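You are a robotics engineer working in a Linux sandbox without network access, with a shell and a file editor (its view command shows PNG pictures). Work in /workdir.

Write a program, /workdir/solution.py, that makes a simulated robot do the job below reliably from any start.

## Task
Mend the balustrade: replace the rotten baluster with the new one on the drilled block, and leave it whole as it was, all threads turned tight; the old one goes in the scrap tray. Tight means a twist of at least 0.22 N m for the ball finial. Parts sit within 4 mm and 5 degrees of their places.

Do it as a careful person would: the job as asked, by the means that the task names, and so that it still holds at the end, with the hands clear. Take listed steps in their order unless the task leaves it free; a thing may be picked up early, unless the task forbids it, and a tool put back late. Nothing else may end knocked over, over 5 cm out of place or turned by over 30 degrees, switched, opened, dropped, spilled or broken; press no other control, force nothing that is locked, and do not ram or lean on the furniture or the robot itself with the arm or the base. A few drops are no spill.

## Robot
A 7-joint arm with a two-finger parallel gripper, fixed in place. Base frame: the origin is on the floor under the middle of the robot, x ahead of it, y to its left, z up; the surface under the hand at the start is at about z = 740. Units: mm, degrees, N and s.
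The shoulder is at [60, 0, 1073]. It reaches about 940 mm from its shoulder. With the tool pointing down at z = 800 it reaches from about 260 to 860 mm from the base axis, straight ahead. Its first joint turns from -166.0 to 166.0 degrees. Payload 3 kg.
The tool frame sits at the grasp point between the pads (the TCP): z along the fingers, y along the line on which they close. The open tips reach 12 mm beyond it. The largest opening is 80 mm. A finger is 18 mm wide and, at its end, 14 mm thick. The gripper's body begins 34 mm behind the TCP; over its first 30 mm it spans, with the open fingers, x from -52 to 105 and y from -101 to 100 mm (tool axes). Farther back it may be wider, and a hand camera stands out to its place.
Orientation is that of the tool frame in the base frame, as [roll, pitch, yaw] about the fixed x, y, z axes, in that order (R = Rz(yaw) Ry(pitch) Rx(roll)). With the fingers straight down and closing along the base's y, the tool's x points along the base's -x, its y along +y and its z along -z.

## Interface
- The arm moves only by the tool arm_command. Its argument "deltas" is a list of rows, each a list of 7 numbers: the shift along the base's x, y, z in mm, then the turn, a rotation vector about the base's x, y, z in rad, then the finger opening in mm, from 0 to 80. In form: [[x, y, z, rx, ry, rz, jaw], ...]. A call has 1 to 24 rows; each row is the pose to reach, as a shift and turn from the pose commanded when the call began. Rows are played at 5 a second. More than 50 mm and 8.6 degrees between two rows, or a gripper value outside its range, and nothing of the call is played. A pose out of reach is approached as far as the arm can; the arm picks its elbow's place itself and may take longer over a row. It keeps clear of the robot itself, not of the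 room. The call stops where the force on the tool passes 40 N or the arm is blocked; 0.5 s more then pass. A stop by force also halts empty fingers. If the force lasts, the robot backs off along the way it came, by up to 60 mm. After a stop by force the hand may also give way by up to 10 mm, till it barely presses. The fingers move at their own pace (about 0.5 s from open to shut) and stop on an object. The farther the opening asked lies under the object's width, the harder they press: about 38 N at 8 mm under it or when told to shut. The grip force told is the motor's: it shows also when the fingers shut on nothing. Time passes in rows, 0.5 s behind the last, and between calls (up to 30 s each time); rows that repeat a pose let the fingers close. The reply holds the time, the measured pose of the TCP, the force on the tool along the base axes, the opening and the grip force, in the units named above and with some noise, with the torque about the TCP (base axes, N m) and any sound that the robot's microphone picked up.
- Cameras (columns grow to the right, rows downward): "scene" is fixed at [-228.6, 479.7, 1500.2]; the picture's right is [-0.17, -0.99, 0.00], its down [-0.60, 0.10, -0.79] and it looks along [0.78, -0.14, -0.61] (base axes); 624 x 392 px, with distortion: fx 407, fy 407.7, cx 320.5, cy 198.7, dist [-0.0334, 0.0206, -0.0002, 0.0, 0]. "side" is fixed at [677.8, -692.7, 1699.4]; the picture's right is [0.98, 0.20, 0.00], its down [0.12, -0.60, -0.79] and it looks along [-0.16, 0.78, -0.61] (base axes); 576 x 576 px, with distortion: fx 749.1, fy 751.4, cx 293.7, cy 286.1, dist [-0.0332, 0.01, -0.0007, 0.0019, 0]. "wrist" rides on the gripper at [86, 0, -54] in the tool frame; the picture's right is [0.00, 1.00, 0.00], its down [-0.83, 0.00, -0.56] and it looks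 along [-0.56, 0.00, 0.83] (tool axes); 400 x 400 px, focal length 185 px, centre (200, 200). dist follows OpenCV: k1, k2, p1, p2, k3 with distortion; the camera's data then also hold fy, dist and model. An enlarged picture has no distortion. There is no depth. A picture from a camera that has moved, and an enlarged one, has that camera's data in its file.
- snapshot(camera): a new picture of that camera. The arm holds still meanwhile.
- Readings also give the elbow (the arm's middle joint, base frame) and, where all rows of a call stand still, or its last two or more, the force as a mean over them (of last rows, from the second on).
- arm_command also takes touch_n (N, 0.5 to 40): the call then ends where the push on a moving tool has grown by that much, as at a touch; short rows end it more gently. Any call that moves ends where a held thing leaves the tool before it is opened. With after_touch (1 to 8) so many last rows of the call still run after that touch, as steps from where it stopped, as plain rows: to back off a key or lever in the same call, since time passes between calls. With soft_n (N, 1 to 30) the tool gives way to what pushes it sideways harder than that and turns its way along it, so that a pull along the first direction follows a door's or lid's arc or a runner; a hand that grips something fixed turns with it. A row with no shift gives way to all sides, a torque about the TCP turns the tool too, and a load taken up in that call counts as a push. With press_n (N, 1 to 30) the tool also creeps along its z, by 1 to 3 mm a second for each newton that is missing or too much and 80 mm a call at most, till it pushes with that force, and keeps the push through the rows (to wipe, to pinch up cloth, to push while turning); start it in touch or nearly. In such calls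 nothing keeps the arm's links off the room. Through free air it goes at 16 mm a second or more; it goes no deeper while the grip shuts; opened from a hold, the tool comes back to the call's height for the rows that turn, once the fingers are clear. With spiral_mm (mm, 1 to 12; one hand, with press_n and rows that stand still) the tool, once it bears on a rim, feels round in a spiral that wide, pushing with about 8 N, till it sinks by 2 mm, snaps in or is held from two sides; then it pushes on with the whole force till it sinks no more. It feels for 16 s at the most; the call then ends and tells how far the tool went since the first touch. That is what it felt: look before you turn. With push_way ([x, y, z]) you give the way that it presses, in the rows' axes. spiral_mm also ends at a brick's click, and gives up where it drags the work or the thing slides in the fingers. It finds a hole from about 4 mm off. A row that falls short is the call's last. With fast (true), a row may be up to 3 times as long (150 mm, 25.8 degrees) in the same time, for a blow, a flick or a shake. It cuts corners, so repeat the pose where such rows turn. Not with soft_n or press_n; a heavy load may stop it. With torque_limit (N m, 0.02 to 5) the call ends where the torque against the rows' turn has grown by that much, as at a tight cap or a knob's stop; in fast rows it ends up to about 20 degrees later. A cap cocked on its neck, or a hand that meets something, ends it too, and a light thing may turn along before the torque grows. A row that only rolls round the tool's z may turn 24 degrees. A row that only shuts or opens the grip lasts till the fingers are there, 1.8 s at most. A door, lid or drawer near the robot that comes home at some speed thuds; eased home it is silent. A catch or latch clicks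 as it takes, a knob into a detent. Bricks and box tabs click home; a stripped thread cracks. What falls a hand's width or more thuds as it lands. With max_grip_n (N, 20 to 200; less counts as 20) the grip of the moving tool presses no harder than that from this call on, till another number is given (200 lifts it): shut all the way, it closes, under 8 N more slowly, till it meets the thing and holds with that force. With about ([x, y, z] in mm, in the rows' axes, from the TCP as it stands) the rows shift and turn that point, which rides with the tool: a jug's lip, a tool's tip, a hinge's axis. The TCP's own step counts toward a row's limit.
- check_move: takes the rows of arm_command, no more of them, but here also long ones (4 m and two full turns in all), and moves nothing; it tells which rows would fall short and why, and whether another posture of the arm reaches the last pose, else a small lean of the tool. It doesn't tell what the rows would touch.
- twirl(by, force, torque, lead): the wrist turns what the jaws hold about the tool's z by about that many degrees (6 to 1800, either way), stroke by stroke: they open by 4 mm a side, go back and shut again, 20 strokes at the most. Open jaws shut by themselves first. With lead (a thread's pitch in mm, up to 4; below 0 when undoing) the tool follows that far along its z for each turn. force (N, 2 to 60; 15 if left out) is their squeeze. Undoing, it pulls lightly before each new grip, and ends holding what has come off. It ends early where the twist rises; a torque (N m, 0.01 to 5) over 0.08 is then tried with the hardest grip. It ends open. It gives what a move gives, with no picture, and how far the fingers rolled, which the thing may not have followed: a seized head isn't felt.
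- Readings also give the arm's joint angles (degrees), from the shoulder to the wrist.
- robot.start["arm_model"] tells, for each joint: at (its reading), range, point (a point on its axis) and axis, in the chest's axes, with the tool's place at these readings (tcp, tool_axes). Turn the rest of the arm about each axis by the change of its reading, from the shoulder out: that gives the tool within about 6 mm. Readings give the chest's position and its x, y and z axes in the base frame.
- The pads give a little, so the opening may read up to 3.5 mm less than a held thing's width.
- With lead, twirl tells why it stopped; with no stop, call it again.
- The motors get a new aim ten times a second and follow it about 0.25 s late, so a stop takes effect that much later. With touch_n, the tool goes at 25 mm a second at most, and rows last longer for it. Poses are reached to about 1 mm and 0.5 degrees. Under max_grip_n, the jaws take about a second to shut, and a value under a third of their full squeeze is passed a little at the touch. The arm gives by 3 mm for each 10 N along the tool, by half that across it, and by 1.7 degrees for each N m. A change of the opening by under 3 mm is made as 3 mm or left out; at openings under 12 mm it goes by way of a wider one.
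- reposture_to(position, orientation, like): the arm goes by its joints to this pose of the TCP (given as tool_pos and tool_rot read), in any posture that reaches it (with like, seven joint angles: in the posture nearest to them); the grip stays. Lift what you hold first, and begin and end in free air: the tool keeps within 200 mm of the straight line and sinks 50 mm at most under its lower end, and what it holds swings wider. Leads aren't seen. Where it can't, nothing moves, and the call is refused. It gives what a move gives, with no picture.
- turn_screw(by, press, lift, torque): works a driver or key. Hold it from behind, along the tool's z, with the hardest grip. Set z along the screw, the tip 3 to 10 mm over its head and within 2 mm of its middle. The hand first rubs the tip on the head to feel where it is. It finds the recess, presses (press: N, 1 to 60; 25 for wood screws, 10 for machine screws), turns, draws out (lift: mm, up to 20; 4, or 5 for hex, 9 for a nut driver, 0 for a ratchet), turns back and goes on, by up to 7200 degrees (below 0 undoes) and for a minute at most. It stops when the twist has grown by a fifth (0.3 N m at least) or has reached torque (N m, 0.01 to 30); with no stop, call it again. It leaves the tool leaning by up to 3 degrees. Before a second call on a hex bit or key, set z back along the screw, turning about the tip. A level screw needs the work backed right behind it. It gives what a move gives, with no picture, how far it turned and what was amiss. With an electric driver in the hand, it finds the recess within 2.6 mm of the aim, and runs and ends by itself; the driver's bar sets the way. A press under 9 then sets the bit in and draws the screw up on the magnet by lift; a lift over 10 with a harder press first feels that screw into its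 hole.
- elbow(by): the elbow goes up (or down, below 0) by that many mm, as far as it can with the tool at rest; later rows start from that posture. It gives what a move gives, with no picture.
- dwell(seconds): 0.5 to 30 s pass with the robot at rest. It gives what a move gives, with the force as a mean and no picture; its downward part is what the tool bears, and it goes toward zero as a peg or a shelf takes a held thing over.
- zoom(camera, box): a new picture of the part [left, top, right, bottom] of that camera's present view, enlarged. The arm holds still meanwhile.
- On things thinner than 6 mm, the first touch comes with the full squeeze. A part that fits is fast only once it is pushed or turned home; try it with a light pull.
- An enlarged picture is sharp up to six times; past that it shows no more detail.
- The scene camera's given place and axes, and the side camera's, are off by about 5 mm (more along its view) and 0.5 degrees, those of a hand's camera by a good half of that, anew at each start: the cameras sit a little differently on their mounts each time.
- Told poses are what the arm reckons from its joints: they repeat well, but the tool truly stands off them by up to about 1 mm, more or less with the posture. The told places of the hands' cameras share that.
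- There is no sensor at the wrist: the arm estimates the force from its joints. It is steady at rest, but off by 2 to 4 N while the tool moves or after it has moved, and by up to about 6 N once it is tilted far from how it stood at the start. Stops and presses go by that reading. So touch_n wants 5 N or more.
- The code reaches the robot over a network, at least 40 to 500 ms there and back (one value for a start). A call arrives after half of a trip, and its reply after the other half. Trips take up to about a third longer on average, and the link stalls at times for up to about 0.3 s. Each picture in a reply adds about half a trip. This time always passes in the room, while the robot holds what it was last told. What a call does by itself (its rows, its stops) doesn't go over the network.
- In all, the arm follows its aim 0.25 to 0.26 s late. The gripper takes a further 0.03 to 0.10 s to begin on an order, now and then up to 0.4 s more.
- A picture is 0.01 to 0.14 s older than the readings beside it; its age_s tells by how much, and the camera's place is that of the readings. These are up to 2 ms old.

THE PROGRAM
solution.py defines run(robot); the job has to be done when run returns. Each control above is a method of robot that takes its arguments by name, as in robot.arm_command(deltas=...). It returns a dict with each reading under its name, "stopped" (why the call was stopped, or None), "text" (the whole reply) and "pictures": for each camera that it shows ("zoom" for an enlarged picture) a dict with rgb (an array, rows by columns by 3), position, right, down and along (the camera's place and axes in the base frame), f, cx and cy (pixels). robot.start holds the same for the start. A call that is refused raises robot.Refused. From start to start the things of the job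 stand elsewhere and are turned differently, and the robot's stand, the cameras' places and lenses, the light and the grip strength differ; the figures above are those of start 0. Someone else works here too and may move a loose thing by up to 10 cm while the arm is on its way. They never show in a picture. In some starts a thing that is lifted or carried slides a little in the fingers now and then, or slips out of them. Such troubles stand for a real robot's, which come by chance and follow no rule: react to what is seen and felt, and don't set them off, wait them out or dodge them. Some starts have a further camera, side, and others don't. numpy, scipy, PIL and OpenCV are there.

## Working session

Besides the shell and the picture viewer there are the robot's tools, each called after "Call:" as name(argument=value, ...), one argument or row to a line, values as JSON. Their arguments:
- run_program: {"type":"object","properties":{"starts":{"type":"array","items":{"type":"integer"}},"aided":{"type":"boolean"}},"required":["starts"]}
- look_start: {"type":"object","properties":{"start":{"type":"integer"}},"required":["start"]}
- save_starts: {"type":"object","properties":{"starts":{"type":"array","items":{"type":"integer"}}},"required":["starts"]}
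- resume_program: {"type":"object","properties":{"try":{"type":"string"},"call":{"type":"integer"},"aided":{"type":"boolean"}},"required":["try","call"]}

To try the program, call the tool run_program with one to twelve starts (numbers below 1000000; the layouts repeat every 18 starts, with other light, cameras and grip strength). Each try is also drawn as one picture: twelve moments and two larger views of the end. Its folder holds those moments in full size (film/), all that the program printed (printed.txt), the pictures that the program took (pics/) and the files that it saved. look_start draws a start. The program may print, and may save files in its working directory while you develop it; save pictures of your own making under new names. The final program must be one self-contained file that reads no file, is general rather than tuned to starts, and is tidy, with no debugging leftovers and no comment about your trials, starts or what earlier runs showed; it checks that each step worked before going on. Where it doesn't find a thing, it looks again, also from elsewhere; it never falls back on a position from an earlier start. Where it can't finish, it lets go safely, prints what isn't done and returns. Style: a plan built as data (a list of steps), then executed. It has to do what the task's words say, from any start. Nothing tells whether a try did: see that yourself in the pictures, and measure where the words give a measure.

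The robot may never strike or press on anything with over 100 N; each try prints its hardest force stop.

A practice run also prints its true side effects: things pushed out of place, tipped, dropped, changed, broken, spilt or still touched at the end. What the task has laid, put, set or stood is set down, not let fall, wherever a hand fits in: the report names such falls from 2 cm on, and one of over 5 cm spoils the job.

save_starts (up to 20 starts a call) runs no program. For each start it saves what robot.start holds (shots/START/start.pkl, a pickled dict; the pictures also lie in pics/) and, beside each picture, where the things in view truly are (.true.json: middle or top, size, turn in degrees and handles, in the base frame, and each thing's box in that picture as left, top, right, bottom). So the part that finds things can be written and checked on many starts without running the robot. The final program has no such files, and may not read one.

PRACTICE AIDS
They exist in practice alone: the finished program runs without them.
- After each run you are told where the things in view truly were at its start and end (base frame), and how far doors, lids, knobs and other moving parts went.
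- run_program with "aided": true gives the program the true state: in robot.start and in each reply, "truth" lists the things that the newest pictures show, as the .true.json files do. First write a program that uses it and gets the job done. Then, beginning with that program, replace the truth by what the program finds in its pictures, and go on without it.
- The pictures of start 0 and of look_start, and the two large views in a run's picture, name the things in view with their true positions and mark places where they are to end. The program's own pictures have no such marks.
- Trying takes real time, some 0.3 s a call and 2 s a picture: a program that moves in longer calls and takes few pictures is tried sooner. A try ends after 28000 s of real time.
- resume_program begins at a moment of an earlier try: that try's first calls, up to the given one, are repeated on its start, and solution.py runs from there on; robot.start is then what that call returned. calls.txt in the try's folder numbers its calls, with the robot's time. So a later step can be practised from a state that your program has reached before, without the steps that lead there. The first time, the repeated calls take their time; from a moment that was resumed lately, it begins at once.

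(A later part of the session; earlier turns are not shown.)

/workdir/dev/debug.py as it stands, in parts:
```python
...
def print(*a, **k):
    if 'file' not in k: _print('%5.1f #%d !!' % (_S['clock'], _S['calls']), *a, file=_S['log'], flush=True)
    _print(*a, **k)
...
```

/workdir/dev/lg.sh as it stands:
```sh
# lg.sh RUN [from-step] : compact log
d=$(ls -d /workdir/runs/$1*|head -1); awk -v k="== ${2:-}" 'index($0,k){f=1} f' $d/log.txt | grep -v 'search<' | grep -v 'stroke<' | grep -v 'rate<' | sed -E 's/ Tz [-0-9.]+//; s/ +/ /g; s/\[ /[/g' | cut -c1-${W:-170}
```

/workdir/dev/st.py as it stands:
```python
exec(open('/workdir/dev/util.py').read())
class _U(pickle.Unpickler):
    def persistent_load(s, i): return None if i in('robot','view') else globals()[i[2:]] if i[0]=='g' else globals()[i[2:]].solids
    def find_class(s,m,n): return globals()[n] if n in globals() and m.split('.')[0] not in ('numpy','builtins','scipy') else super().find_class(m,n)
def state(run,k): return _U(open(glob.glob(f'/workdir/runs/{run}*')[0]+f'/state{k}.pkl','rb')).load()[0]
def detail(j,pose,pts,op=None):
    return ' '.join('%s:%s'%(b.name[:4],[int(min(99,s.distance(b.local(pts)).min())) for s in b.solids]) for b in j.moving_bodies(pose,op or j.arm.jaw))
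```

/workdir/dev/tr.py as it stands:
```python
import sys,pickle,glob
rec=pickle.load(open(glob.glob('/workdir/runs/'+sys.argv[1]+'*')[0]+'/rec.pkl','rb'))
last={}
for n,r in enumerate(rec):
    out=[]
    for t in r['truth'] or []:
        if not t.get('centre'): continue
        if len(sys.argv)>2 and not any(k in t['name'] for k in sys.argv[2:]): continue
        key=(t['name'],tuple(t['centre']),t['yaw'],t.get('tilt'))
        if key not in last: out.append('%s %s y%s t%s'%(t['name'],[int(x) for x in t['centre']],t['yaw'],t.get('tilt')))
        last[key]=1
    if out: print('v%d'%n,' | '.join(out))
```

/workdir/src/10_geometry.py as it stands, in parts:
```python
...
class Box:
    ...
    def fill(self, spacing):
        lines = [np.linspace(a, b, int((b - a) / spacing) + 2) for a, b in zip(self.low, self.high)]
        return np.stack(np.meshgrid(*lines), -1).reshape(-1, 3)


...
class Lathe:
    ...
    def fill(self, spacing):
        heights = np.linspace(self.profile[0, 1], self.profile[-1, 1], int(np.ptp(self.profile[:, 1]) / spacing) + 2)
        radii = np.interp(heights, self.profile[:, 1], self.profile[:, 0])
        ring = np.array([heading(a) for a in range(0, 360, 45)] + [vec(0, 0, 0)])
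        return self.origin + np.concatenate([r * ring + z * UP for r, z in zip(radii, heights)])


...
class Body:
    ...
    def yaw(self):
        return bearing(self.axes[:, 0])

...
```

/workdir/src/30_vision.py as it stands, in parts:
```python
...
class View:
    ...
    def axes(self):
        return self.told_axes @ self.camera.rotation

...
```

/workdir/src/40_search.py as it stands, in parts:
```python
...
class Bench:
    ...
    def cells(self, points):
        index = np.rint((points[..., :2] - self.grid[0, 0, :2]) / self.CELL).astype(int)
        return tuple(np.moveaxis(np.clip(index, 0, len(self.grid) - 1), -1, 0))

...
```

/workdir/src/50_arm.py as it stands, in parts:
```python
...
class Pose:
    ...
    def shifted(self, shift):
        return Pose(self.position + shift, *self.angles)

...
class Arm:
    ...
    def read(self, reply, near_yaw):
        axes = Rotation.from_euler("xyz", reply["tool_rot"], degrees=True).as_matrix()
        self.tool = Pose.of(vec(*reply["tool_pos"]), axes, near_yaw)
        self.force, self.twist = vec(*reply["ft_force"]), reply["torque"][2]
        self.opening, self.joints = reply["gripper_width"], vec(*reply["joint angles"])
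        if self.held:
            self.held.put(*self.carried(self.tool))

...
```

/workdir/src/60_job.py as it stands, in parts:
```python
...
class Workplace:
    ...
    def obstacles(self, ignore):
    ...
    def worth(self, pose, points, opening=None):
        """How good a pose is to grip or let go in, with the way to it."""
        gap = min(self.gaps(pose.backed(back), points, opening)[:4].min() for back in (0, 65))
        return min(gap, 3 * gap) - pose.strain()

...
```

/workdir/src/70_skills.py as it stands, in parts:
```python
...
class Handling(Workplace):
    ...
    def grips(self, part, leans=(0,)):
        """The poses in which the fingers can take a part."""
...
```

View /workdir/runs/067_start136/film.png

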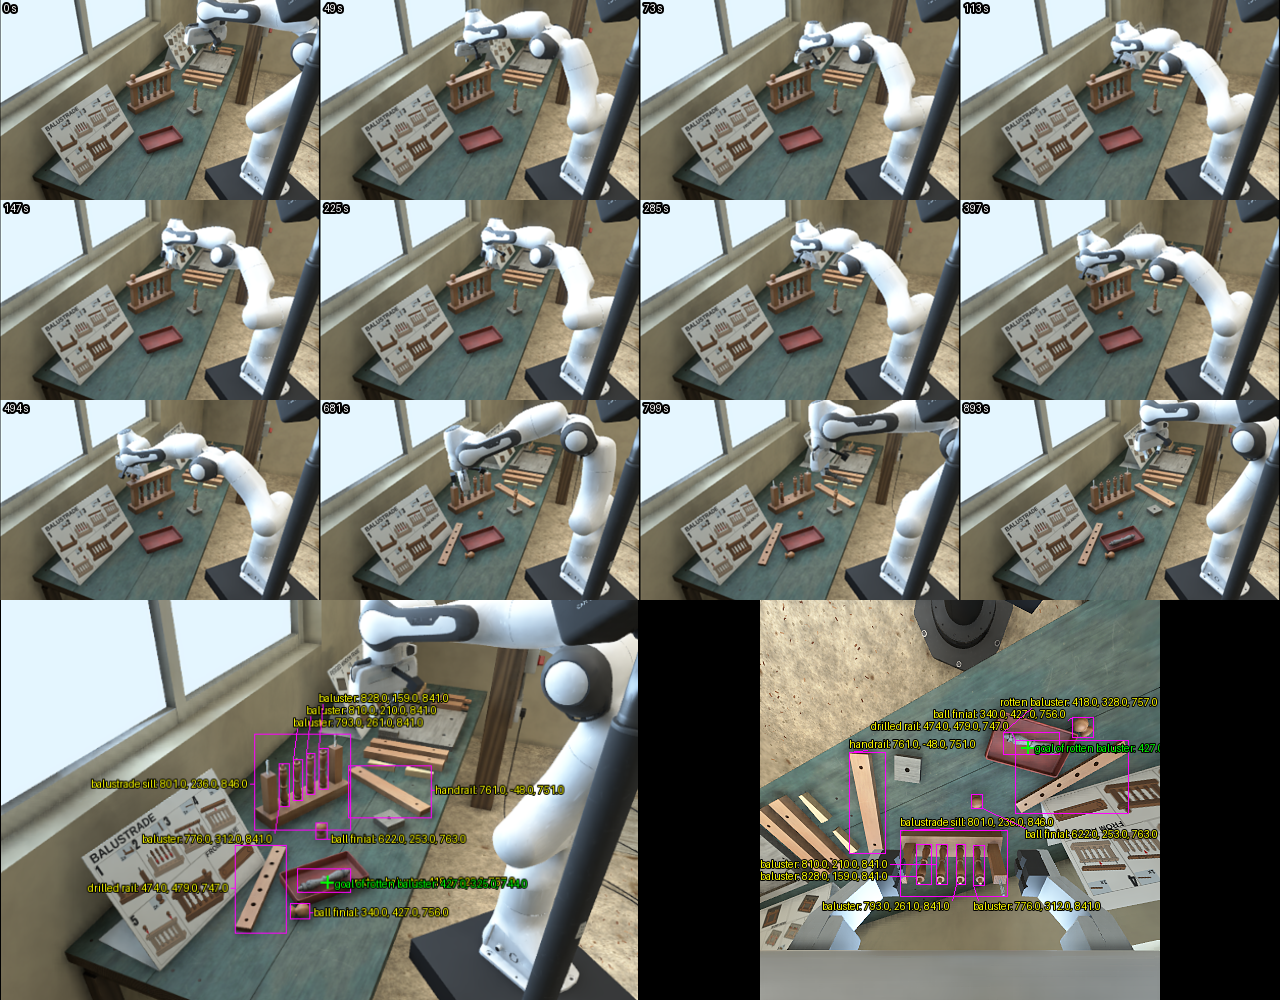

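```bash
cd /workdir && cat > dev/t136.py <<'E'
exec(open('/workdir/dev/st.py').read())
import cv2
def bmap(j,name='/workdir/dev/m.png',extra=()):
    b=j.bench
    img=np.dstack([np.clip(b.height,0,255)]*3).astype(np.uint8)
    img[b.room>0]=(60,110,60)
    for t in j.things: img[b.cells(t.fill(7))]=(0,0,255)
    for P in extra: img[b.cells(P)]=(255,200,0)
    img=cv2.resize(img[::-1,::-1],None,fx=4,fy=4,interpolation=cv2.INTER_NEAREST)
    cv2.imwrite(name,img[:460])
if __name__=='__main__':
    j=state('067_start136',9); p=j.parts['drilled rail']; pts=j.obstacles([p])
    print(p.origin,p.yaw())
    for g in j.grips(p):
        print(g.angles.round(),j.worth(g,pts,62),detail(j,g,pts,62))
        for off in (-120,-60,60,120):
            q=g.shifted(off*p.axes[:,0]); print('  ',off,round(j.worth(q,pts,62)),detail(j,q,pts,62))
    bmap(j)
E
python3 dev/t136.py; for r in 132 129 135 133; do echo; echo "#### $r"; grep -E '!!' runs/067_start$r/log.txt | cut -c1-150; done
```

```text
[474.03 476.74 747.28] 145.5486091756135
[146.  -0.  -0.] -107.04515605233361 fing:[-2, -4, 2, 8] grip:[-35, 0, -32] wris:[-4] fore:[78]
   -120 -105 fing:[14, 10, 57, 50] grip:[-35, 32, -30] wris:[-30] fore:[49]
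   -60 -121 fing:[-2, -4, 12, 9] grip:[-35, 6, -40] wris:[-11] fore:[71]
   60 -101 fing:[14, 5, 17, 14] grip:[-33, 4, -16] wris:[-7] fore:[73]
   120 -64 fing:[32, 22, -2, -3] grip:[-21, 17, -8] wris:[0] fore:[71]
[-34.   0.   0.] -107.0441707638038 fing:[2, 8, -2, -4] grip:[-35, 15, -32] wris:[-4] fore:[78]
   -120 -93 fing:[57, 50, 14, 10] grip:[-22, 0, -30] wris:[-30] fore:[49]
   -60 -121 fing:[12, 9, -2, -4] grip:[-35, 7, -40] wris:[-11] fore:[71]
   60 -107 fing:[17, 14, 14, 5] grip:[-35, 15, -16] wris:[-7] fore:[73]
   120 -72 fing:[-2, -3, 32, 22] grip:[-24, 41, -8] wris:[0] fore:[71]

#### 132
288.5 #118 !! unscrew the first finial: dropped first finial at [803. 156. 931.]
477.6 #208 !! unscrew the second finial: dropped second finial at [800.  50. 825.]
529.2 #233 !! lift the handrail off: dropped handrail at [593. 317. 991.]
630.5 #276 !! lay the rotten baluster in the tray: dropped rotten baluster at [377. 445. 948.]
774.2 #347 !! put the drilled rail back: the drilled rail slipped out
1221.4 #548 !! The second finial is tight; it held 0.50 N m.
1261.5 #581 !! screw the first finial tight: the fingers did not get round the first finial
1302.0 #618 !! screw the first finial tight: the fingers did not get round the first finial
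1342.6 #655 !! screw the first finial tight: the fingers did not get round the first finial
1383.0 #692 !! screw the first finial tight: the fingers did not get round the first finial
1388.5 #693 !! Not done: screw the first finial tight; set the balustrade straight; check the balustrade; stand clear

#### 129
524.4 #236 !! put the new baluster in: dropped new baluster at [ 441.  565. 1023.]
673.2 #305 !! put the handrail back: dropped handrail at [ 402.  607. 1005.]
705.0 #319 !! put the handrail back: the handrail is out of reach
705.0 #321 !! put the handrail back: the handrail is out of reach
705.0 #323 !! put the handrail back: the handrail is out of reach
733.9 #324 !! Not done: put the handrail back; screw the second finial tight; screw the first finial tight; set the balustrade straight; check the bal

#### 135
376.3 #172 !! lift the handrail off: dropped handrail at [580. 190. 880.]
484.4 #217 !! lay the rotten baluster in the tray: dropped rotten baluster at [ 654.  380. 1048.]
672.4 #307 !! put the handrail back: dropped handrail at [ 653.  304. 1002.]
1027.3 #393 !! put the handrail back: the arm was stopped (the pose was not reached)
1051.0 #407 !! put the handrail back: the arm was stopped (the pose was not reached)
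1055.8 #416 !! put the handrail back: the arm was stopped (the pose was not reached)
1056.7 #417 !! stand clear: the arm was stopped (the pose was not reached)
1056.7 #417 !! Not done: put the handrail back; screw the second finial tight; screw the first finial tight; set the balustrade straight; check the ba

#### 133
511.0 #229 !! lay the rotten baluster in the tray: dropped rotten baluster at [484. 551. 960.]
704.3 #317 !! put the drilled rail back: dropped drilled rail at [ 620.  494. 1016.]
1007.7 #391 !! put the drilled rail back: the drilled rail is out of reach
1200.2 #461 !! screw the second finial tight: dropped second finial at [287. 596. 930.]
1526.4 #634 !! The second finial is tight; it held 0.56 N m.
1548.1 #645 !! screw the first finial tight: dropped first finial at [515. 493. 979.]
1810.0 #796 !! The first finial is tight; it held 0.69 N m.
1840.6 #819 !! check the balustrade: the new baluster is not seen in its place
1848.7 #825 !! check the balustrade: the new baluster is not seen in its place
1856.0 #831 !! check the balustrade: the new baluster is not seen in its place
1863.4 #837 !! check the balustrade: the new baluster is not seen in its place
1866.7 #838 !! Not done: check the balustrade; stand clear
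```

View /workdir/dev/m.png

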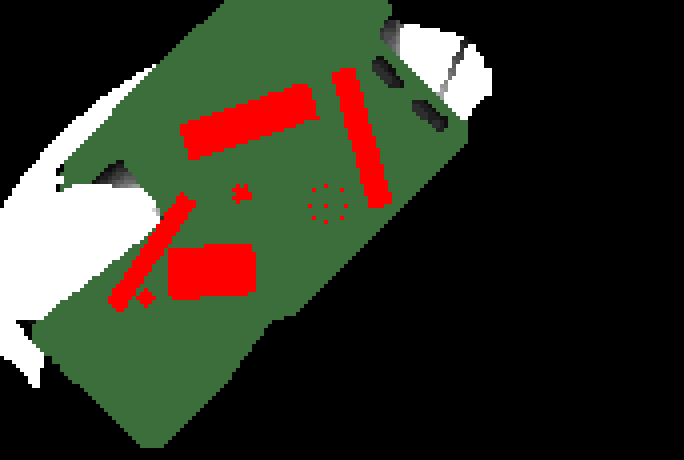

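```bash
cd /workdir && python3 - <<'E'
from PIL import Image
ims=[Image.open(f'runs/067_start{r}/film.png').crop((0,600,1280,1000)) for r in (129,135,133)]
o=Image.new('RGB',(1280,1200))
for k,i in enumerate(ims): o.paste(i,(0,400*k))
o.save('dev/m.png')
E
W=170 sh dev/lg.sh 067_start129 10 | sed -n '10,40p'
```

```text
664.5 #302 pull<lift<_l 5 {'touch_n': 9} [179.5 629.3 768.8] F [1.4 1.7 -0.4] w 50.0 J 58 45 21 103 -26 36 -134 sw -18
670.3 #303 hop<travel<sight_guides 24 [361.1 617.5 1002.4] F [0.3 1.8 -1.7] w 50.0 J 53 28 12 89 -6 62 -59 sw -6
671.9 #304 hop<travel<sight_guides 4 [401.7 606.8 1004.8] F [0.4 1.5 -3.2] w 50.0 J 55 29 6 86 -3 63 -41 sw -3
673.2 #305 hop<travel<sight_guides 1 [401.7 606.8 1005.3] F [0.1 1.6 0.4] w 75.0 J 55 29 6 86 -3 63 -41 sw -3
673.2 #305 !! put the handrail back: dropped handrail at [402. 607. 1005.]
674.2 #306 recover<g<attempt 1 [401.7 606.8 1005.1] F [0.1 1.5 0.4] w 80.0 J 55 29 6 86 -3 63 -41 sw -3
675.8 #307 move<recover<g 4 [401.6 606.7 1049.7] F [-0.6 1.7 1. ] w 80.0 J 55 27 6 82 -3 69 -42 sw -3
678.9 #308 hop<travel<look_from_above 11 [303.4 569.6 1159.1] F [0.2 2.2 0.9] w 80.0 J 64 14 0 84 5 86 44 sw 0
682.6 #310 hop<travel<look_from_above 12 [438.5 507.9 1159.8] F [-0.3 0.4 -0.4] w 80.0 J 54 16 1 82 -7 85 -54 sw -1
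682.6 #311 fit83 confirm<find_anew v60 sill 6 0.72 [462.2 550.3 739.9] yaw 148.2 tilt 0.1 d [-0.7 -0.3 -0.1] 
697.1 #312 hop<travel<look_from_above 17 [472.4 630.4 1070.2] F [0.4 1.1 -1.9] w 80.0 J 59 45 -8 50 13 87 70 sw 8
701.1 #314 hop<travel<look_from_above 13 [547. 549. 1069.2] F [0.6 1.5 1. ] w 80.0 J 50 44 -2 50 -2 91 -32 sw 1
705.0 #316 hop<travel<look_from_above 13 [591.1 578.4 1070. ] F [-1.2 0.8 0.5] w 80.0 J 42 47 11 48 -15 79 -128 sw -11
705.0 #317 == 10 put the handrail back
705.0 #318 check w 17: the arm is stretched; short by 8.0 mm and 0.0 degrees; no clear posture reaches the last pose from here)
705.0 #319 check nd (1 is at the shoulder); short by 1.0 mm and 75.0 degrees; no clear posture reaches the last pose from here)
705.0 #319 choose reach_for -263 [146.2 0.1 -0.3]
705.0 #319 !! put the handrail back: the handrail is out of reach
705.0 #319 == 10 put the handrail back
705.0 #320 check w 17: the arm is stretched; short by 8.0 mm and 0.0 degrees; no clear posture reaches the last pose from here)
705.0 #321 check nd (1 is at the shoulder); short by 1.0 mm and 75.0 degrees; no clear posture reaches the last pose from here)
705.0 #321 choose reach_for -263 [146.2 0.1 -0.3]
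705.0 #321 !! put the handrail back: the handrail is out of reach
705.0 #321 == 10 put the handrail back
705.0 #322 check w 17: the arm is stretched; short by 8.0 mm and 0.0 degrees; no clear posture reaches the last pose from here)
705.0 #323 check nd (1 is at the shoulder); short by 1.0 mm and 75.0 degrees; no clear posture reaches the last pose from here)
705.0 #323 choose reach_for -263 [146.2 0.1 -0.3]
705.0 #323 !! put the handrail back: the handrail is out of reach
733.9 #324 hop<travel<look_from_above 21 [356.2 322.4 1189.5] F [2.1 0.8 1.1] w 74.0 J 44 -16 2 118 0 87 0 sw 0
733.9 #324 !! Not done: put the handrail back; screw the second finial tight; screw the first finial tight; set the balustrade straight; check the balustrade; stand clear
```

View /workdir/dev/m.png

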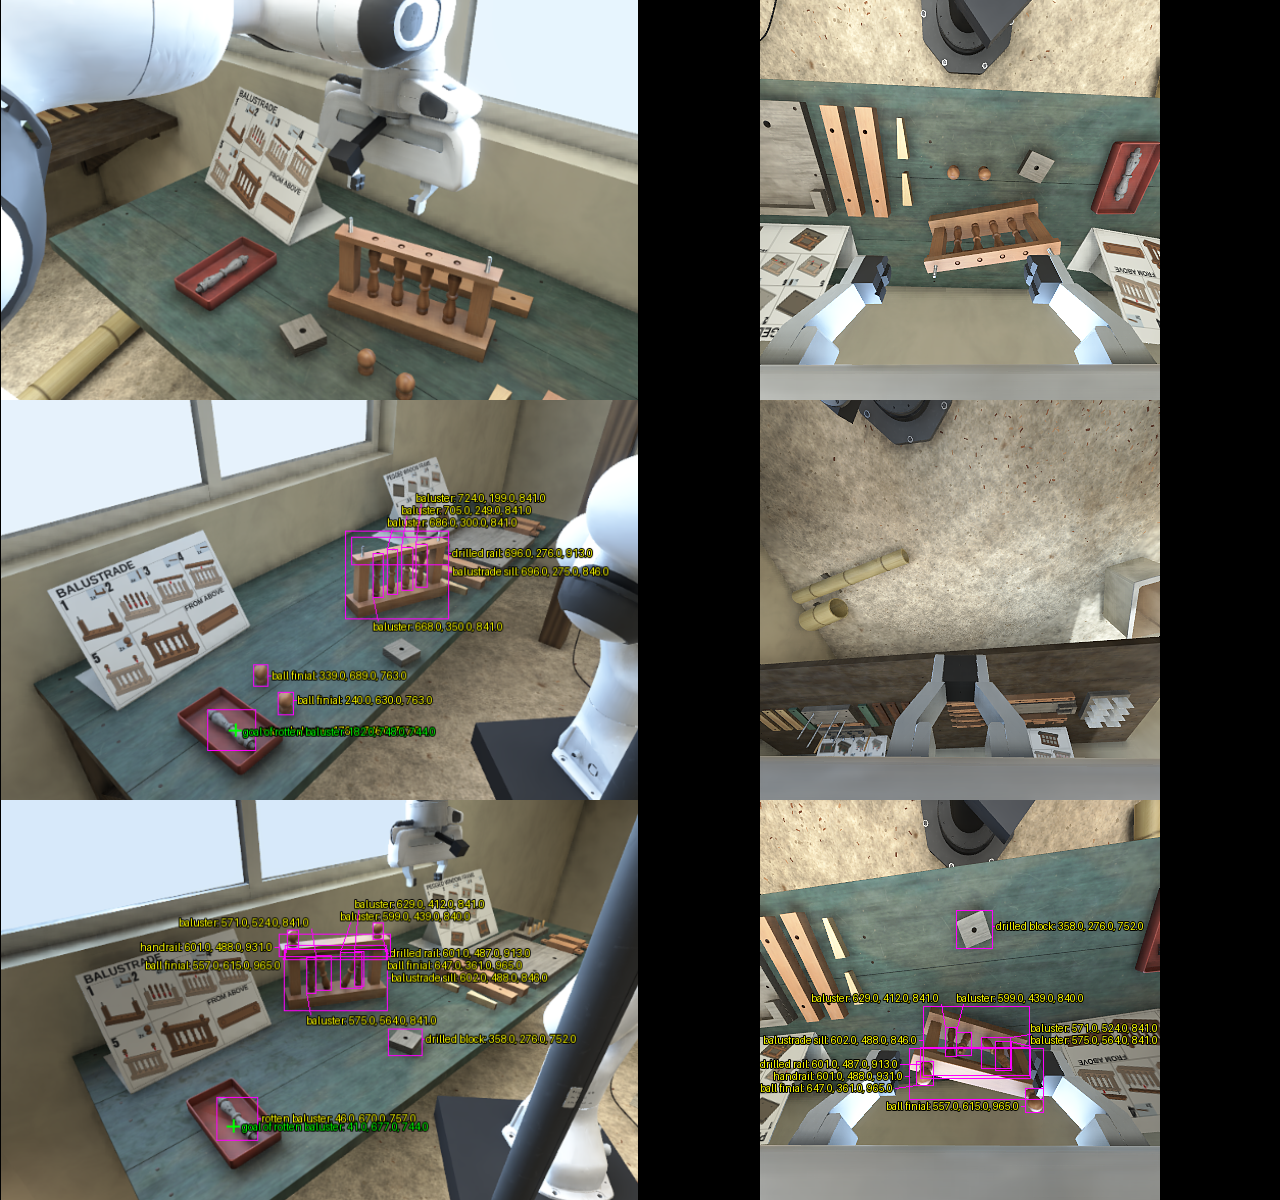

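```bash
cd /workdir && grep -H -B1 "slipped out" runs/*/log.txt | grep -v '^--' | sed -E 's/runs\///; s/\/log.txt//; s/ +/ /g; s/F \[[^]]*\] Tz [-0-9.]+//' | cut -c1-170 | awk 'NR%2==1{a=$0} NR%2==0{print substr(a,1,120) " || " substr($0, index($0,"!!"))}'; ls -d runs/* | wc -l
```

```text
014_start0-414.4 #182 scrap<f<run 12 {'touch_n': 14} [365.2 579. 780.5]  w 15.4 stopped in row 12: the force on the tool || !! lay the rotten baluster in the tray: the rotten baluster slipped out
015_start0-404.3 #166 scrap<f<run 12 {'touch_n': 14} [367.7 579.7 776.9]  w 12.8 stopped in row 12: the held thing left  || !! lay the rotten baluster in the tray: the rotten baluster slipped out
015_start13-555.3 #310 travel<sight_guides<seat 24 [559.9 -11.1 937.3]  w 28.5 stopped in row 5: the held thing left the || !! put the drilled rail back: the drilled rail slipped out
015_start5-405.8 #167 scrap<f<run 12 {'touch_n': 14} [ 88. 725. 777.4]  w 11.8 stopped in row 12: the force on the tool  || !! lay the rotten baluster in the tray: the rotten baluster slipped out
016_start0-421.4 #186 lay_in_tray<scrap<f 1 {'touch_n': 14} [368.5 582.4 777.4]  w 11.9 stopped in row 1: the force on t || !! lay the rotten baluster in the tray: the rotten baluster slipped out
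018_start0-506.6 #222 travel<sight_guides<seat 19 [420.3 249.2 911.4]  w 40.6 stopped in row 4: the held thing left the  || !! put the handrail back: the handrail slipped out
021_start3-494.0 #224 travel<sight_guides<seat 16 [199.6 648.3 879.1]  w 40.6 stopped in row 3: the held thing left the  || !! put the handrail back: the handrail slipped out
024_start12-139.6 #61 travel<set_down<take_off_finial 24 [ 525.4 316.8 1053.6]  w 24.5 stopped in row 6: the held thing  || !! unscrew the first finial: the first finial slipped out
024_start14-460.8 #210 travel<set_down<recover 14 [ 772.8 -188.3 1038. ]  w 15.2 stopped in row 8: the held thing left t || !! let go: the rotten baluster slipped out
037_start37-430.6 #177 hop<travel<set_down 23 [719.8 49.8 870.8]  w 40.3 stopped in row 19: the held thing left the tool || !! lift the handrail off: the handrail slipped out
037_start37-533.1 #228 scrap<f<attempt 12 {'touch_n': 14} [443.1 417.1 827.1]  w 14.4 stopped in row 6: the held thing l || !! lay the rotten baluster in the tray: the rotten baluster slipped out
057_start117-319.6 #175 move<set_down<take_off_rail 1 [320.3 669.4 805.1]  w 40.1 stopped in row 1: the held thing left  || !! lift the handrail off: the handrail slipped out
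057_start118-563.5 #241 hop<travel<set_down 24 [ 683.1 345.2 1040.3]  w 28.7 stopped in row 8: the held thing left the t || !! lift the drilled rail off: the drilled rail slipped out
057_start118-685.4 #291 hop<travel<sight_guides 24 [ 700.9 189.3 1154.8]  w 15.3 stopped in row 16: the held thing left  || !! put the new baluster in: the new baluster slipped out
057_start122-366.4 #192 pull<lift<_l 11 {'touch_n': 9} [532.6 246.6 953.2]  w 28.0 stopped in row 5: the held thing left || !! lift the drilled rail off: the drilled rail slipped out
057_start124-498.2 #228 hop<travel<sight_guides 24 [ 696.6 244.1 1152.8]  w 15.5 stopped in row 14: the held thing left  || !! put the new baluster in: the new baluster slipped out
057_start124-690.4 #319 hop<travel<sight_guides 24 [318.8 630.1 950.7]  w 24.0 stopped in row 6: the held thing left the || !! screw the second finial tight: the second finial slipped out
067_start132-774.2 #347 hop<travel<sight_guides 17 [758.1 55.4 844.6]  w 28.3 stopped in row 5: the held thing left the  || !! put the drilled rail back: the drilled rail slipped out
153
```

```bash
cd /workdir && W=170 sh dev/lg.sh 067_start135 10 | sed -n '10,200p' | grep -v -E "look_from_above" | cut -c1-165 | head -60
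```

```text
667.3 #305 pull<lift<_l 5 {'touch_n': 9} [584.4 190.3 767.6] F [0. 3. -4.1] w 50.0 J 20 32 0 123 0 23 80 sw 0
671.2 #306 hop<travel<sight_guides 15 [653.2 304. 1001.9] F [0.7 -0.5 -4.5] w 50.0 J 20 24 8 95 -3 60 33 sw -3
672.4 #307 hop<travel<sight_guides 1 [653.1 303.9 1001.7] F [0.2 -0.1 -1.4] w 75.1 J 20 24 8 95 -3 60 33 sw -3
672.4 #307 !! put the handrail back: dropped handrail at [653. 304. 1002.]
673.5 #308 recover<g<attempt 1 [653. 303.8 1001.4] F [0.1 0. -1.5] w 79.9 J 20 24 8 95 -3 60 33 sw -3
675.1 #309 move<recover<g 4 [652.7 303.8 1046.9] F [-1.4 2.1 -1.3] w 79.9 J 20 21 8 92 -3 65 33 sw -3
681.0 #313 fit194 confirm<find_anew v64 sill 6 0.66 [669.6 359.9 739.6] yaw 126.6 tilt 0.1 d [0.6 0.3 0.3] true [670.0, 358.0, 846.0] -54.0 0
702.4 #319 == 10 put the handrail back
702.4 #320 choose rake_out -1 [84. 0. 0.]
722.6 #321 hop<travel<rake_out 10 [717.4 321.2 1006.1] F [-0.7 0.9 0.1] w 0.0 J 17 37 12 74 -8 69 -53 sw -8
725.6 #322 rake_out<take<put_rail_back 9 {'touch_n': 6} [717.5 320.8 961.8] F [0.5 0.3 -0.3] w 0.0 J 17 39 12 77 -8 64 -53 sw -8
729.5 #323 rake_out<take<put_rail_back 12 {'touch_n': 16} [709.6 259.5 964.6] F [-1.4 6.9 2.4] w 0.0 J 12 32 12 88 -7 59 -58 sw -7
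730.9 #324 move<rake_out<take 3 [710.7 256.2 1007.2] F [0.5 -2.2 -0.3] w 0.0 J 11 30 12 85 -7 64 -58 sw -7
739.1 #328 fit307 confirm<find_anew v69 sill 6 0.38 [660.1 367. 739.8] yaw 119.5 tilt 0.1 d [-9.5 7.1 0.3] true [687.0, 318.0, 846.0] -60.0 0
760.6 #335 choose rake_out 14 [80.5 0. 0. ]
782.4 #336 hop<travel<rake_out 10 [713.3 279. 993.4] F [1.1 -0.4 0. ] w 0.0 J 19 33 4 82 -2 64 -55 sw -2
785.5 #337 rake_out<take<put_rail_back 9 {'touch_n': 6} [713.3 279.2 948.7] F [-0.5 -0.1 -0.8] w 0.0 J 19 35 4 85 -3 59 -55 sw -3
789.3 #338 rake_out<take<put_rail_back 12 {'touch_n': 16} [702. 217.6 949.5] F [0.4 6.4 1.7] w 0.0 J 15 29 4 95 -2 55 -60 sw -2
790.7 #339 move<rake_out<take 3 [702.2 215.2 993.6] F [-1.6 0.8 -1. ] w 0.0 J 14 26 4 93 -2 60 -60 sw -2
799.0 #343 fit420 confirm<find_anew v74 sill 6 0.19 [680.5 345.1 739.2] yaw 122.5 tilt 0.1 d [10.9 -14.8 -0.4] true [695.0, 275.0, 846.0] -70.0 0
821.3 #350 choose rake_out 10 [80.4 0. 0. ]
844.9 #351 hop<travel<rake_out 11 [582.8 249.8 890.8] F [0.4 -0.3 -0.8] w 0.0 J 25 19 0 120 0 39 -54 sw 0
848.0 #352 rake_out<take<put_rail_back 9 {'touch_n': 6} [582.9 249.9 845.9] F [0.8 2. -1.3] w 0.0 J 25 25 0 120 0 34 -54 sw 0
851.9 #353 rake_out<take<put_rail_back 12 {'touch_n': 16} [572.2 185.7 845.8] F [0.5 1.4 -0.3] w 0.0 heard: thud, thud J 20 20 0 128 0 31 -60 sw 0
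853.3 #354 move<rake_out<take 3 [571.5 185.9 890.4] F [0.7 -0.3 -0.7] w 0.0 J 20 15 0 128 0 36 -60 sw 0
860.4 #358 fit533 confirm<find_anew v79 sill 6 0.22 [661.1 348.8 739.3] yaw 124.4 tilt 0.1 d [-8.5 -11.2 -0.3] true [696.0, 275.0, 846.0] -70.0 0
910.3 #369 fit646 confirm<find_anew v84 sill 6 0.16 [672.8 361.8 739.8] yaw 122.5 tilt 0.1 d [3.2 1.9 0.2] true [696.0, 275.0, 846.0] -70.0 0
990.0 #392 fit759 confirm<find_anew v95 sill 6 0.19 [660.8 347.8 739.4] yaw 124.2 tilt 0.1 d [-8.7 -12.2 -0.2] true [696.0, 275.0, 846.0] -70.0 0
1027.3 #393 !! put the handrail back: the arm was stopped (the pose was not reached)
1027.3 #393 == 10 put the handrail back
1027.3 #394 check ld meet the robot's body; short by 12.0 mm and 11.0 degrees; another posture of the arm reaches the last pose)
1027.3 #395 check uld meet the robot's body; short by 22.0 mm and 2.0 degrees; another posture of the arm reaches the last pose)
1027.3 #396 check ould meet the robot's body; short by 8.0 mm and 8.0 degrees; another posture of the arm reaches the last pose)
1027.3 #397 check uld meet the robot's body; short by 30.0 mm and 2.0 degrees; another posture of the arm reaches the last pose)
1027.3 #398 check ould meet the robot's body; short by 9.0 mm and 7.0 degrees; another posture of the arm reaches the last pose)
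1027.3 #399 check ld meet the robot's body; short by 15.0 mm and 16.0 degrees; another posture of the arm reaches the last pose)
1027.3 #400 check ld meet the robot's body; short by 14.0 mm and 11.0 degrees; another posture of the arm reaches the last pose)
1027.3 #401 choose rake_out 15 [129.3 -44. 0. ]
1033.8 #402 hop<travel<rake_out 10 [-442.8 395.3 1220.1] F [0.2 0.9 -0.9] w 0.0 J 89 52 96 71 -54 106 52 sw -69
1039.2 #403 hop<travel<rake_out 20 [-287.1 92.7 923.9] F [1.5 0.6 0.8] w 0.0 J 71 83 90 132 -42 97 75 sw -86
1042.2 #404 rake_out<take<put_rail_back 9 {'touch_n': 6} [-287.2 93.1 879.7] F [-0.6 1.2 0.9] w 0.0 J 71 84 84 132 -47 94 73 sw -86
1046.1 #405 rake_out<take<put_rail_back 12 {'touch_n': 16} [-328.5 143.6 879.2] F [-1.3 0.9 -1.2] w 0.0 J 78 80 83 120 -44 96 67 sw -82
1047.4 #406 move<rake_out<take 3 [-328.2 143.4 924.6] F [-1.7 -0.3 -1.7] w 0.0 J 77 78 88 120 -40 99 68 sw -81
1051.0 #407 !! put the handrail back: the arm was stopped (the pose was not reached)
1051.0 #407 == 10 put the handrail back
1051.0 #408 check ld meet the robot's body; short by 28.0 mm and 16.0 degrees; another posture of the arm reaches the last pose)
1051.0 #409 check ould meet the robot's body; short by 9.0 mm and 1.0 degrees; another posture of the arm reaches the last pose)
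1051.0 #410 check ld meet the robot's body; short by 27.0 mm and 15.0 degrees; another posture of the arm reaches the last pose)
1051.0 #411 check uld meet the robot's body; short by 38.0 mm and 0.0 degrees; another posture of the arm reaches the last pose)
1051.0 #412 check ould meet the robot's body; short by 6.0 mm and 3.0 degrees; another posture of the arm reaches the last pose)
1051.0 #413 check ould meet the robot's body; short by 7.0 mm and 4.0 degrees; another posture of the arm reaches the last pose)
1051.0 #414 check uld meet the robot's body; short by 13.0 mm and 7.0 degrees; another posture of the arm reaches the last pose)
1051.0 #415 choose rake_out 15 [129.3 -44. 0. ]
1055.8 #416 hop<travel<rake_out 1 [-528.7 217.3 1210.6] F [1.1 -0.6 -0.6] w 0.0 out of reach, approached as far as the arm can: row 1 (row 1: the arm would meet the 
1055.8 #416 !! put the handrail back: the arm was stopped (the pose was not reached)
1056.7 #417 !! stand clear: the arm was stopped (the pose was not reached)
1056.7 #417 !! Not done: put the handrail back; screw the second finial tight; screw the first finial tight; set the balustrade straight; check the balustrade; stand
```

```bash
cd /workdir && W=200 sh dev/lg.sh 067_start132 12 | head -22; python3 dev/tr.py 067_start132 finial block | cut -c1-200
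```

```text
1221.4 #548 == 12 screw the first finial tight
1221.4 #549 choose reach_for 38 [190.5 24. 0. ]
1228.7 #550 hop<travel<reach_for 24 [575.6 102.3 920.7] F [-0.3 -2.1 1.1] w 64.1 J 14 20 -3 111 1 72 -180 sw 1
1230.6 #551 hop<travel<reach_for 6 [575.3 102.4 820.5] F [-0.8 -0.8 1.4] w 64.1 J 13 30 -2 112 1 61 -180 sw 1
1230.6 #552 fit500 confirm<locate v113 first finial 1 0.20 [547.3 85.7 755.1] yaw 112.3 tilt 86.0 d [0.4 -11.2 0. ] true [512.0, 73.0, 756.0] 118.0 86
1230.6 #554 choose reach_for 52 [193.2 24. 0. ]
1233.3 #555 hop<travel<reach_for 2 [542.8 81.2 820.5] F [0.5 -1.5 0.2] w 64.1 J 14 26 -4 120 0 57 -184 sw 1
1233.3 #556 fit501 confirm<locate v115 first finial 1 0.91 [518.2 75.1 756.2] yaw 103.2 tilt 86.0 d [3.5 0.6 1.1] true [512.0, 73.0, 756.0] 118.0 86
1234.7 #557 hop<reach_for<take 2 [537.4 79.2 800.6] F [-1. -1.3 1.1] w 64.1 J 13 28 -3 121 0 54 -184 sw 1
1236.8 #558 reach_for<take<stand_up 9 {'touch_n': 8} [528.6 77.1 778.7] F [-1.9 -0.9 3.3] w 64.1 stopped in row 5: the force on the tool changed by as much as was asked; the commanded pos J 13 29 -3 1
1238.0 #559 reach_for<take<stand_up 6 {'touch_n': 8} [528.1 77.3 778.7] F [-2.1 -1.2 3. ] w 64.1 stopped in row 2: the force on the tool changed by as much as was asked; the commanded pos J 13 29 -3 1
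1239.1 #560 move<reach_for<take 2 [536.7 79.3 801. ] F [0.2 -1.3 1.2] w 64.1 J 13 27 -3 121 0 54 -183 sw 1
1239.1 #561 choose reach_for 52 [193.2 24. 0. ]
1240.8 #562 hop<travel<reach_for 2 [546.6 81.8 821.8] F [-0.2 -2.9 -0.2] w 64.1 J 13 26 -3 119 0 57 -182 sw 1
1240.8 #563 fit502 confirm<locate v116 first finial 1 0.92 [518.5 75.2 756.3] yaw 103.2 tilt 86.0 d [0.3 0.1 0. ] true [512.0, 73.0, 756.0] 118.0 86
1242.2 #564 hop<reach_for<take 2 [537.9 79.6 800.9] F [-1.4 -2.1 2.8] w 64.1 J 12 28 -2 121 0 54 -182 sw 1
1244.3 #565 reach_for<take<stand_up 9 {'touch_n': 8} [528.6 77.5 779.1] F [0.3 -1.6 4.6] w 64.1 stopped in row 5: the force on the tool changed by as much as was asked; the commanded pos J 12 29 -2 12
1245.5 #566 reach_for<take<stand_up 6 {'touch_n': 8} [528.4 77.6 779. ] F [-0.3 -0.7 1.1] w 64.1 stopped in row 2: the force on the tool changed by as much as was asked; the commanded pos J 12 29 -2 1
1246.6 #567 move<reach_for<take 2 [537.4 79.1 800.4] F [-1.4 -2.6 -0.3] w 64.1 J 11 27 -2 121 0 54 -182 sw 0
1246.6 #568 choose reach_for 52 [193.2 24. 0. ]
1248.3 #569 hop<travel<reach_for 2 [545.9 81.6 821.2] F [-2.4 -2.8 -1.1] w 64.1 J 11 26 -1 119 0 57 -182 sw 0
1248.3 #570 fit503 confirm<locate v117 first finial 1 0.92 [518.6 75.3 756.4] yaw 103.3 tilt 86.0 d [0.1 0.1 0.1] true [512.0, 73.0, 756.0] 118.0 86
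v3 ball finial [563, 367, 965] y-16.0 t0 | ball finial [822, 292, 965] y-16.0 t0
v5 drilled block [505, 138, 752] y-71.0 t0
v13 ball finial [822, 293, 965] y14.0 t0
v16 ball finial [561, 365, 965] y-15.0 t0 | ball finial [545, 100, 762] y48.0 t144
v28 ball finial [560, 365, 965] y14.0 t0
v31 ball finial [645, 84, 756] y50.0 t86
v81 ball finial [512, 73, 756] y118.0 t86 | drilled block [500, 126, 752] y-75.0 t0
v94 ball finial [799, -9, 819] y15.0 t6
v95 ball finial [798, -8, 763] y15.0 t0
v102 ball finial [559, 368, 999] y-79.0 t0
v104 ball finial [557, 366, 980] y-79.0 t0
v105 ball finial [560, 368, 971] y-9.0 t0
v107 ball finial [559, 368, 965] y-41.0 t0
v109 ball finial [559, 368, 965] y-72.0 t0
v112 ball finial [559, 368, 965] y-96.0 t0
v117 drilled block [498, 126, 752] y-75.0 t0
v120 drilled block [497, 125, 752] y-75.0 t0
v123 drilled block [496, 125, 752] y-75.0 t0
v125 drilled block [495, 124, 752] y-75.0 t0
v127 drilled block [494, 124, 752] y-75.0 t0
v128 drilled block [493, 124, 752] y-75.0 t0
v129 drilled block [493, 124, 752] y-76.0 t0
v131 drilled block [492, 123, 752] y-76.0 t0
v133 drilled block [491, 123, 752] y-76.0 t0
```

```bash
cd /workdir && W=200 sh dev/lg.sh 067_start133 9 | sed -n '8,200p' | grep -v -E "look_from_above" | cut -c1-175 | head -48; python3 dev/tr.py 067_start133 baluster "drilled rail" sill | cut -c1-330 | tail -22
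```

```text
687.8 #308 fit103 confirm<reach_for v57 drilled rail 1 0.97 [199.8 449.6 746.1] yaw -17.5 tilt 0.2 d [0.2 -0.1 -0. ] true [198.0, 450.0, 747.0] 163.0 0
688.8 #309 move<reach_for<take 1 [199.9 449.3 754.2] F [-1.1 -0.4 2. ] w 62.3 J 69 27 2 140 -5 12 93 sw -1
692.1 #310 take<put_rail_back<f 10 {'max_grip_n': 200} [200.1 449.1 754.1] F [0.2 0.8 1.7] w 37.6 J 69 27 2 140 -5 12 93 sw -1
693.8 #311 pull<lift<_l 5 {'touch_n': 9} [199.7 449.5 768.3] F [-0.1 0.7 -1.1] w 37.6 J 68 24 3 140 -4 14 93 sw -1
699.7 #312 hop<travel<sight_guides 24 [602.9 502.6 1022.4] F [0.7 0.5 -0.6] w 37.6 J 41 38 2 69 -1 71 27 sw -1
701.1 #313 hop<travel<sight_guides 4 [638.9 500.1 1059.7] F [1.2 -0.7 -1. ] w 37.6 J 39 46 2 50 -1 83 22 sw -2
701.1 #314 fit104 confirm<locate v58 sill 5 0.81 [600.8 486.2 738.9] yaw 109.4 tilt 0.1 d [-0.4 0.3 0.4] true [599.0, 486.0, 846.0] -71.0 0
701.1 #315 fit105 sight_guides<seat v59 guides 1 0.86 [601.1 486.5 739. ] yaw 109.4 tilt 0.1 d [0.3 0.3 0.1] 
703.3 #316 hop<hover<seat 6 [620.2 493.5 1016.1] F [0.9 0.5 -0.9] w 37.6 J 35 40 9 67 -6 72 -19 sw -6
704.3 #317 hop<hover<seat 1 [620.1 493.6 1016.1] F [1.3 0.4 0.4] w 62.7 J 35 40 9 67 -6 72 -20 sw -7
704.3 #317 !! put the drilled rail back: dropped drilled rail at [620. 494. 1016.]
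705.3 #318 recover<g<attempt 1 [620.1 493.6 1016.1] F [1.3 0.4 0.5] w 79.6 J 35 40 9 67 -6 72 -20 sw -7
706.7 #319 move<recover<g 4 [619.5 493.1 1060.8] F [0.3 -0.6 -0.1] w 79.6 J 35 39 9 62 -6 78 -20 sw -7
712.1 #323 fit106 confirm<find_anew v61 sill 5 0.69 [601. 486.4 739.4] yaw 109.4 tilt 0.1 d [-0. -0.1 0.4] true [599.0, 486.0, 846.0] -71.0 0
734.9 #329 == 9 put the drilled rail back
734.9 #330 choose rake_out -11 [131.5 0. 0. ]
762.9 #331 hop<travel<rake_out 20 [508.3 367.9 834.2] F [2.2 -0.5 1.1] w 0.0 J 26 27 12 120 -10 33 -85 sw -6
765.8 #332 rake_out<take<put_rail_back 9 {'touch_n': 6} [508.5 367.9 789.5] F [0.6 0.8 1.7] w 0.0 J 27 32 11 119 -12 28 -83 sw -7
769.5 #333 rake_out<take<put_rail_back 12 {'touch_n': 16} [465.9 416.3 789.6] F [1.3 -1.1 3.5] w 0.0 J 32 33 12 119 -13 28 -76 sw -8
770.8 #334 move<rake_out<take 3 [465.5 415.9 834.4] F [-0.7 -0.4 -0.1] w 0.0 J 31 27 14 120 -11 33 -77 sw -7
778.1 #338 fit219 confirm<find_anew v66 sill 5 0.64 [601.2 486. 739.4] yaw 109.5 tilt 0.1 d [0.1 -0.4 -0. ] true [599.0, 486.0, 846.0] -71.0 0
801.6 #345 choose rake_out -15 [112.6 0. 0. ]
830.4 #346 hop<travel<rake_out 22 [473.4 393.8 827.7] F [0.6 -1.4 0.3] w 0.0 J 34 26 9 122 -8 31 -63 sw -4
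833.3 #347 rake_out<take<put_rail_back 9 {'touch_n': 6} [473.7 393.9 783.3] F [-0.1 0.4 0.5] w 0.0 J 34 32 8 121 -10 27 -62 sw -5
837.1 #348 rake_out<take<put_rail_back 12 {'touch_n': 16} [448.3 454.1 783.2] F [-0.3 0.2 2.7] w 0.0 J 40 35 8 115 -10 30 -55 sw -6
838.3 #349 move<rake_out<take 3 [448.6 454. 828.2] F [0.7 0.3 -1.5] w 0.0 J 38 29 10 116 -9 34 -56 sw -6
845.6 #353 fit332 confirm<find_anew v71 sill 5 0.61 [601.3 486.2 739.1] yaw 109.4 tilt 0.1 d [0.1 0.2 -0.3] true [599.0, 486.0, 846.0] -71.0 0
869.8 #360 choose rake_out -8 [92.6 0. 0. ]
897.6 #361 hop<travel<rake_out 24 [443.4 516.4 831. ] F [-0.1 -0.2 0.8] w 0.0 J 47 35 6 106 -5 38 -35 sw -4
898.5 #362 hop<travel<rake_out 1 [443.3 516.2 830.9] F [-0.1 -0.2 0.5] w 0.0 J 47 35 6 106 -5 38 -35 sw -4
901.4 #363 rake_out<take<put_rail_back 9 {'touch_n': 6} [443.8 516.2 785.3] F [0.3 -0.5 0.3] w 0.0 J 47 40 5 104 -6 34 -35 sw -4
905.1 #364 rake_out<take<put_rail_back 12 {'touch_n': 16} [446.3 450.6 785.9] F [0.6 0.6 0.7] w 0.0 J 43 34 5 116 -7 29 -38 sw -4
906.3 #365 move<rake_out<take 3 [446.1 451.3 830.3] F [0.8 0. -1. ] w 0.0 J 43 28 5 117 -5 33 -40 sw -3
913.5 #369 fit445 confirm<find_anew v76 sill 5 0.61 [600.9 486.2 739.2] yaw 109.5 tilt 0.1 d [-0.3 -0. 0.2] true [599.0, 486.0, 846.0] -71.0 0
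937.5 #376 choose rake_out -6 [115.4 0. 0. ]
966.4 #377 hop<travel<rake_out 22 [468.6 382.1 826.1] F [0.3 0.3 0.4] w 0.0 J 38 25 4 125 -3 30 -70 sw -2
969.3 #378 rake_out<take<put_rail_back 9 {'touch_n': 6} [468.6 382.2 781.6] F [0.3 -0.5 0.6] w 0.0 J 39 31 3 123 -4 25 -69 sw -2
973.0 #379 rake_out<take<put_rail_back 12 {'touch_n': 16} [441.1 440.7 782.4] F [3.3 -0.9 3.8] w 0.0 J 44 33 4 118 -5 27 -62 sw -2
974.3 #380 move<rake_out<take 3 [440.4 441. 826.7] F [0.5 -0.8 0.5] w 0.0 J 43 27 5 120 -4 32 -63 sw -3
981.5 #384 fit558 confirm<find_anew v81 sill 5 0.58 [601.2 486.2 739.1] yaw 109.5 tilt 0.1 d [0.2 -0. -0.1] true [599.0, 486.0, 846.0] -71.0 0
1007.7 #391 check nd (1 is at the shoulder); short by 11.0 mm and 4.0 degrees; no clear posture reaches the last pose from here)
1007.7 #391 choose reach_for -5294 [186.1 -11.1 152.5]
1007.7 #391 !! put the drilled rail back: the drilled rail is out of reach
1007.7 #391 == 9 put the drilled rail back
1007.7 #392 choose rake_out -1 [96.1 0. 0. ]
1039.8 #393 hop<travel<rake_out 24 [432.4 505.6 824. ] F [0.3 -0.4 1. ] w 0.0 J 52 33 0 109 -1 36 -41 sw 0
1042.8 #394 rake_out<take<put_rail_back 9 {'touch_n': 6} [432.4 506.1 778.7] F [1.1 -1. 2. ] w 0.0 J 52 39 1 108 -1 32 -41 sw 0
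1046.5 #395 rake_out<take<put_rail_back 12 {'touch_n': 16} [439.1 441.4 778.9] F [0.8 0.5 0.5] w 0.0 J 49 33 0 118 0 27 -46 sw 0
v80 baluster [577, 525, 841] y9.0 t15 | baluster [603, 442, 841] y-57.0 t16 | drilled rail [529, 477, 786] y-174.0 t149
v85 baluster [575, 521, 841] y8.0 t15 | baluster [602, 442, 842] y-58.0 t16 | drilled rail [532, 452, 780] y-153.0 t167
v92 baluster [574, 520, 842] y9.0 t15 | baluster [600, 442, 842] y-58.0 t16 | drilled rail [637, 499, 1053] y-161.0 t178
v94 drilled rail [602, 485, 965] y-71.0 t178
v95 baluster [574, 519, 842] y9.0 t15 | drilled rail [600, 485, 953] y-70.0 t178
v96 baluster [600, 442, 841] y-58.0 t16 | drilled rail [600, 485, 913] y-70.0 t179
v98 baluster [600, 443, 841] y-58.0 t16
v101 baluster [574, 519, 841] y9.0 t15 | baluster [600, 443, 842] y-58.0 t16
v114 balustrade sill [600, 487, 846] y-71.0 t0 | baluster [574, 563, 841] y-69.0 t0 | baluster [575, 520, 841] y9.0 t15 | baluster [600, 444, 841] y-59.0 t16 | drilled rail [600, 486, 913] y-71.0 t179
v116 balustrade sill [601, 487, 846] y-71.0 t0 | baluster [575, 564, 841] y-69.0 t0 | baluster [575, 521, 841] y8.0 t16
v118 baluster [601, 444, 841] y-59.0 t16 | baluster [626, 410, 841] y-72.0 t0 | drilled rail [601, 487, 913] y-71.0 t179
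v121 balustrade sill [601, 486, 846] y-72.0 t0 | baluster [576, 563, 841] y-70.0 t0 | baluster [574, 521, 841] y8.0 t17 | baluster [600, 442, 841] y-59.0 t17 | drilled rail [600, 486, 913] y-72.0 t180
v123 baluster [575, 521, 841] y8.0 t17 | baluster [626, 409, 841] y-72.0 t0 | drilled rail [601, 486, 913] y-72.0 t180
v126 balustrade sill [602, 486, 846] y-72.0 t0 | baluster [577, 563, 841] y-70.0 t0 | baluster [627, 409, 841] y-72.0 t0 | drilled rail [601, 485, 913] y-72.0 t180
v129 balustrade sill [601, 485, 846] y-74.0 t0 | baluster [578, 563, 841] y-72.0 t0 | baluster [575, 521, 841] y6.0 t18 | baluster [598, 441, 841] y-61.0 t18 | baluster [623, 408, 841] y-74.0 t0 | drilled rail [600, 485, 913] y-74.0 t180
v145 balustrade sill [601, 484, 846] y-74.0 t0 | baluster [578, 561, 841] y-72.0 t0 | baluster [575, 520, 841] y6.0 t18 | baluster [598, 439, 841] y-61.0 t18 | baluster [623, 406, 841] y-74.0 t0 | drilled rail [600, 483, 913] y-74.0 t180
v147 balustrade sill [602, 483, 846] y-73.0 t0 | baluster [578, 561, 841] y-71.0 t0 | baluster [575, 519, 841] y7.0 t18 | baluster [599, 439, 841] y-61.0 t18 | baluster [625, 406, 841] y-73.0 t0 | drilled rail [601, 483, 913] y-73.0 t180
v149 baluster [599, 438, 841] y-60.0 t18
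v152 baluster [579, 560, 841] y-71.0 t0 | baluster [600, 437, 841] y-60.0 t19 | baluster [626, 405, 841] y-73.0 t0 | drilled rail [602, 482, 913] y-73.0 t180
v154 balustrade sill [603, 483, 846] y-73.0 t0 | baluster [575, 519, 841] y7.0 t19 | baluster [600, 436, 841] y-59.0 t20
v157 baluster [574, 520, 841] y7.0 t20 | baluster [599, 435, 841] y-59.0 t21 | baluster [627, 405, 841] y-73.0 t0 | drilled rail [603, 482, 913] y-73.0 t180
v161 balustrade sill [602, 488, 846] y-71.0 t0 | baluster [571, 524, 841] y9.0 t21 | baluster [599, 439, 840] y-56.0 t22 | baluster [629, 412, 841] y-71.0 t0 | drilled rail [601, 487, 913] y-71.0 t180
```

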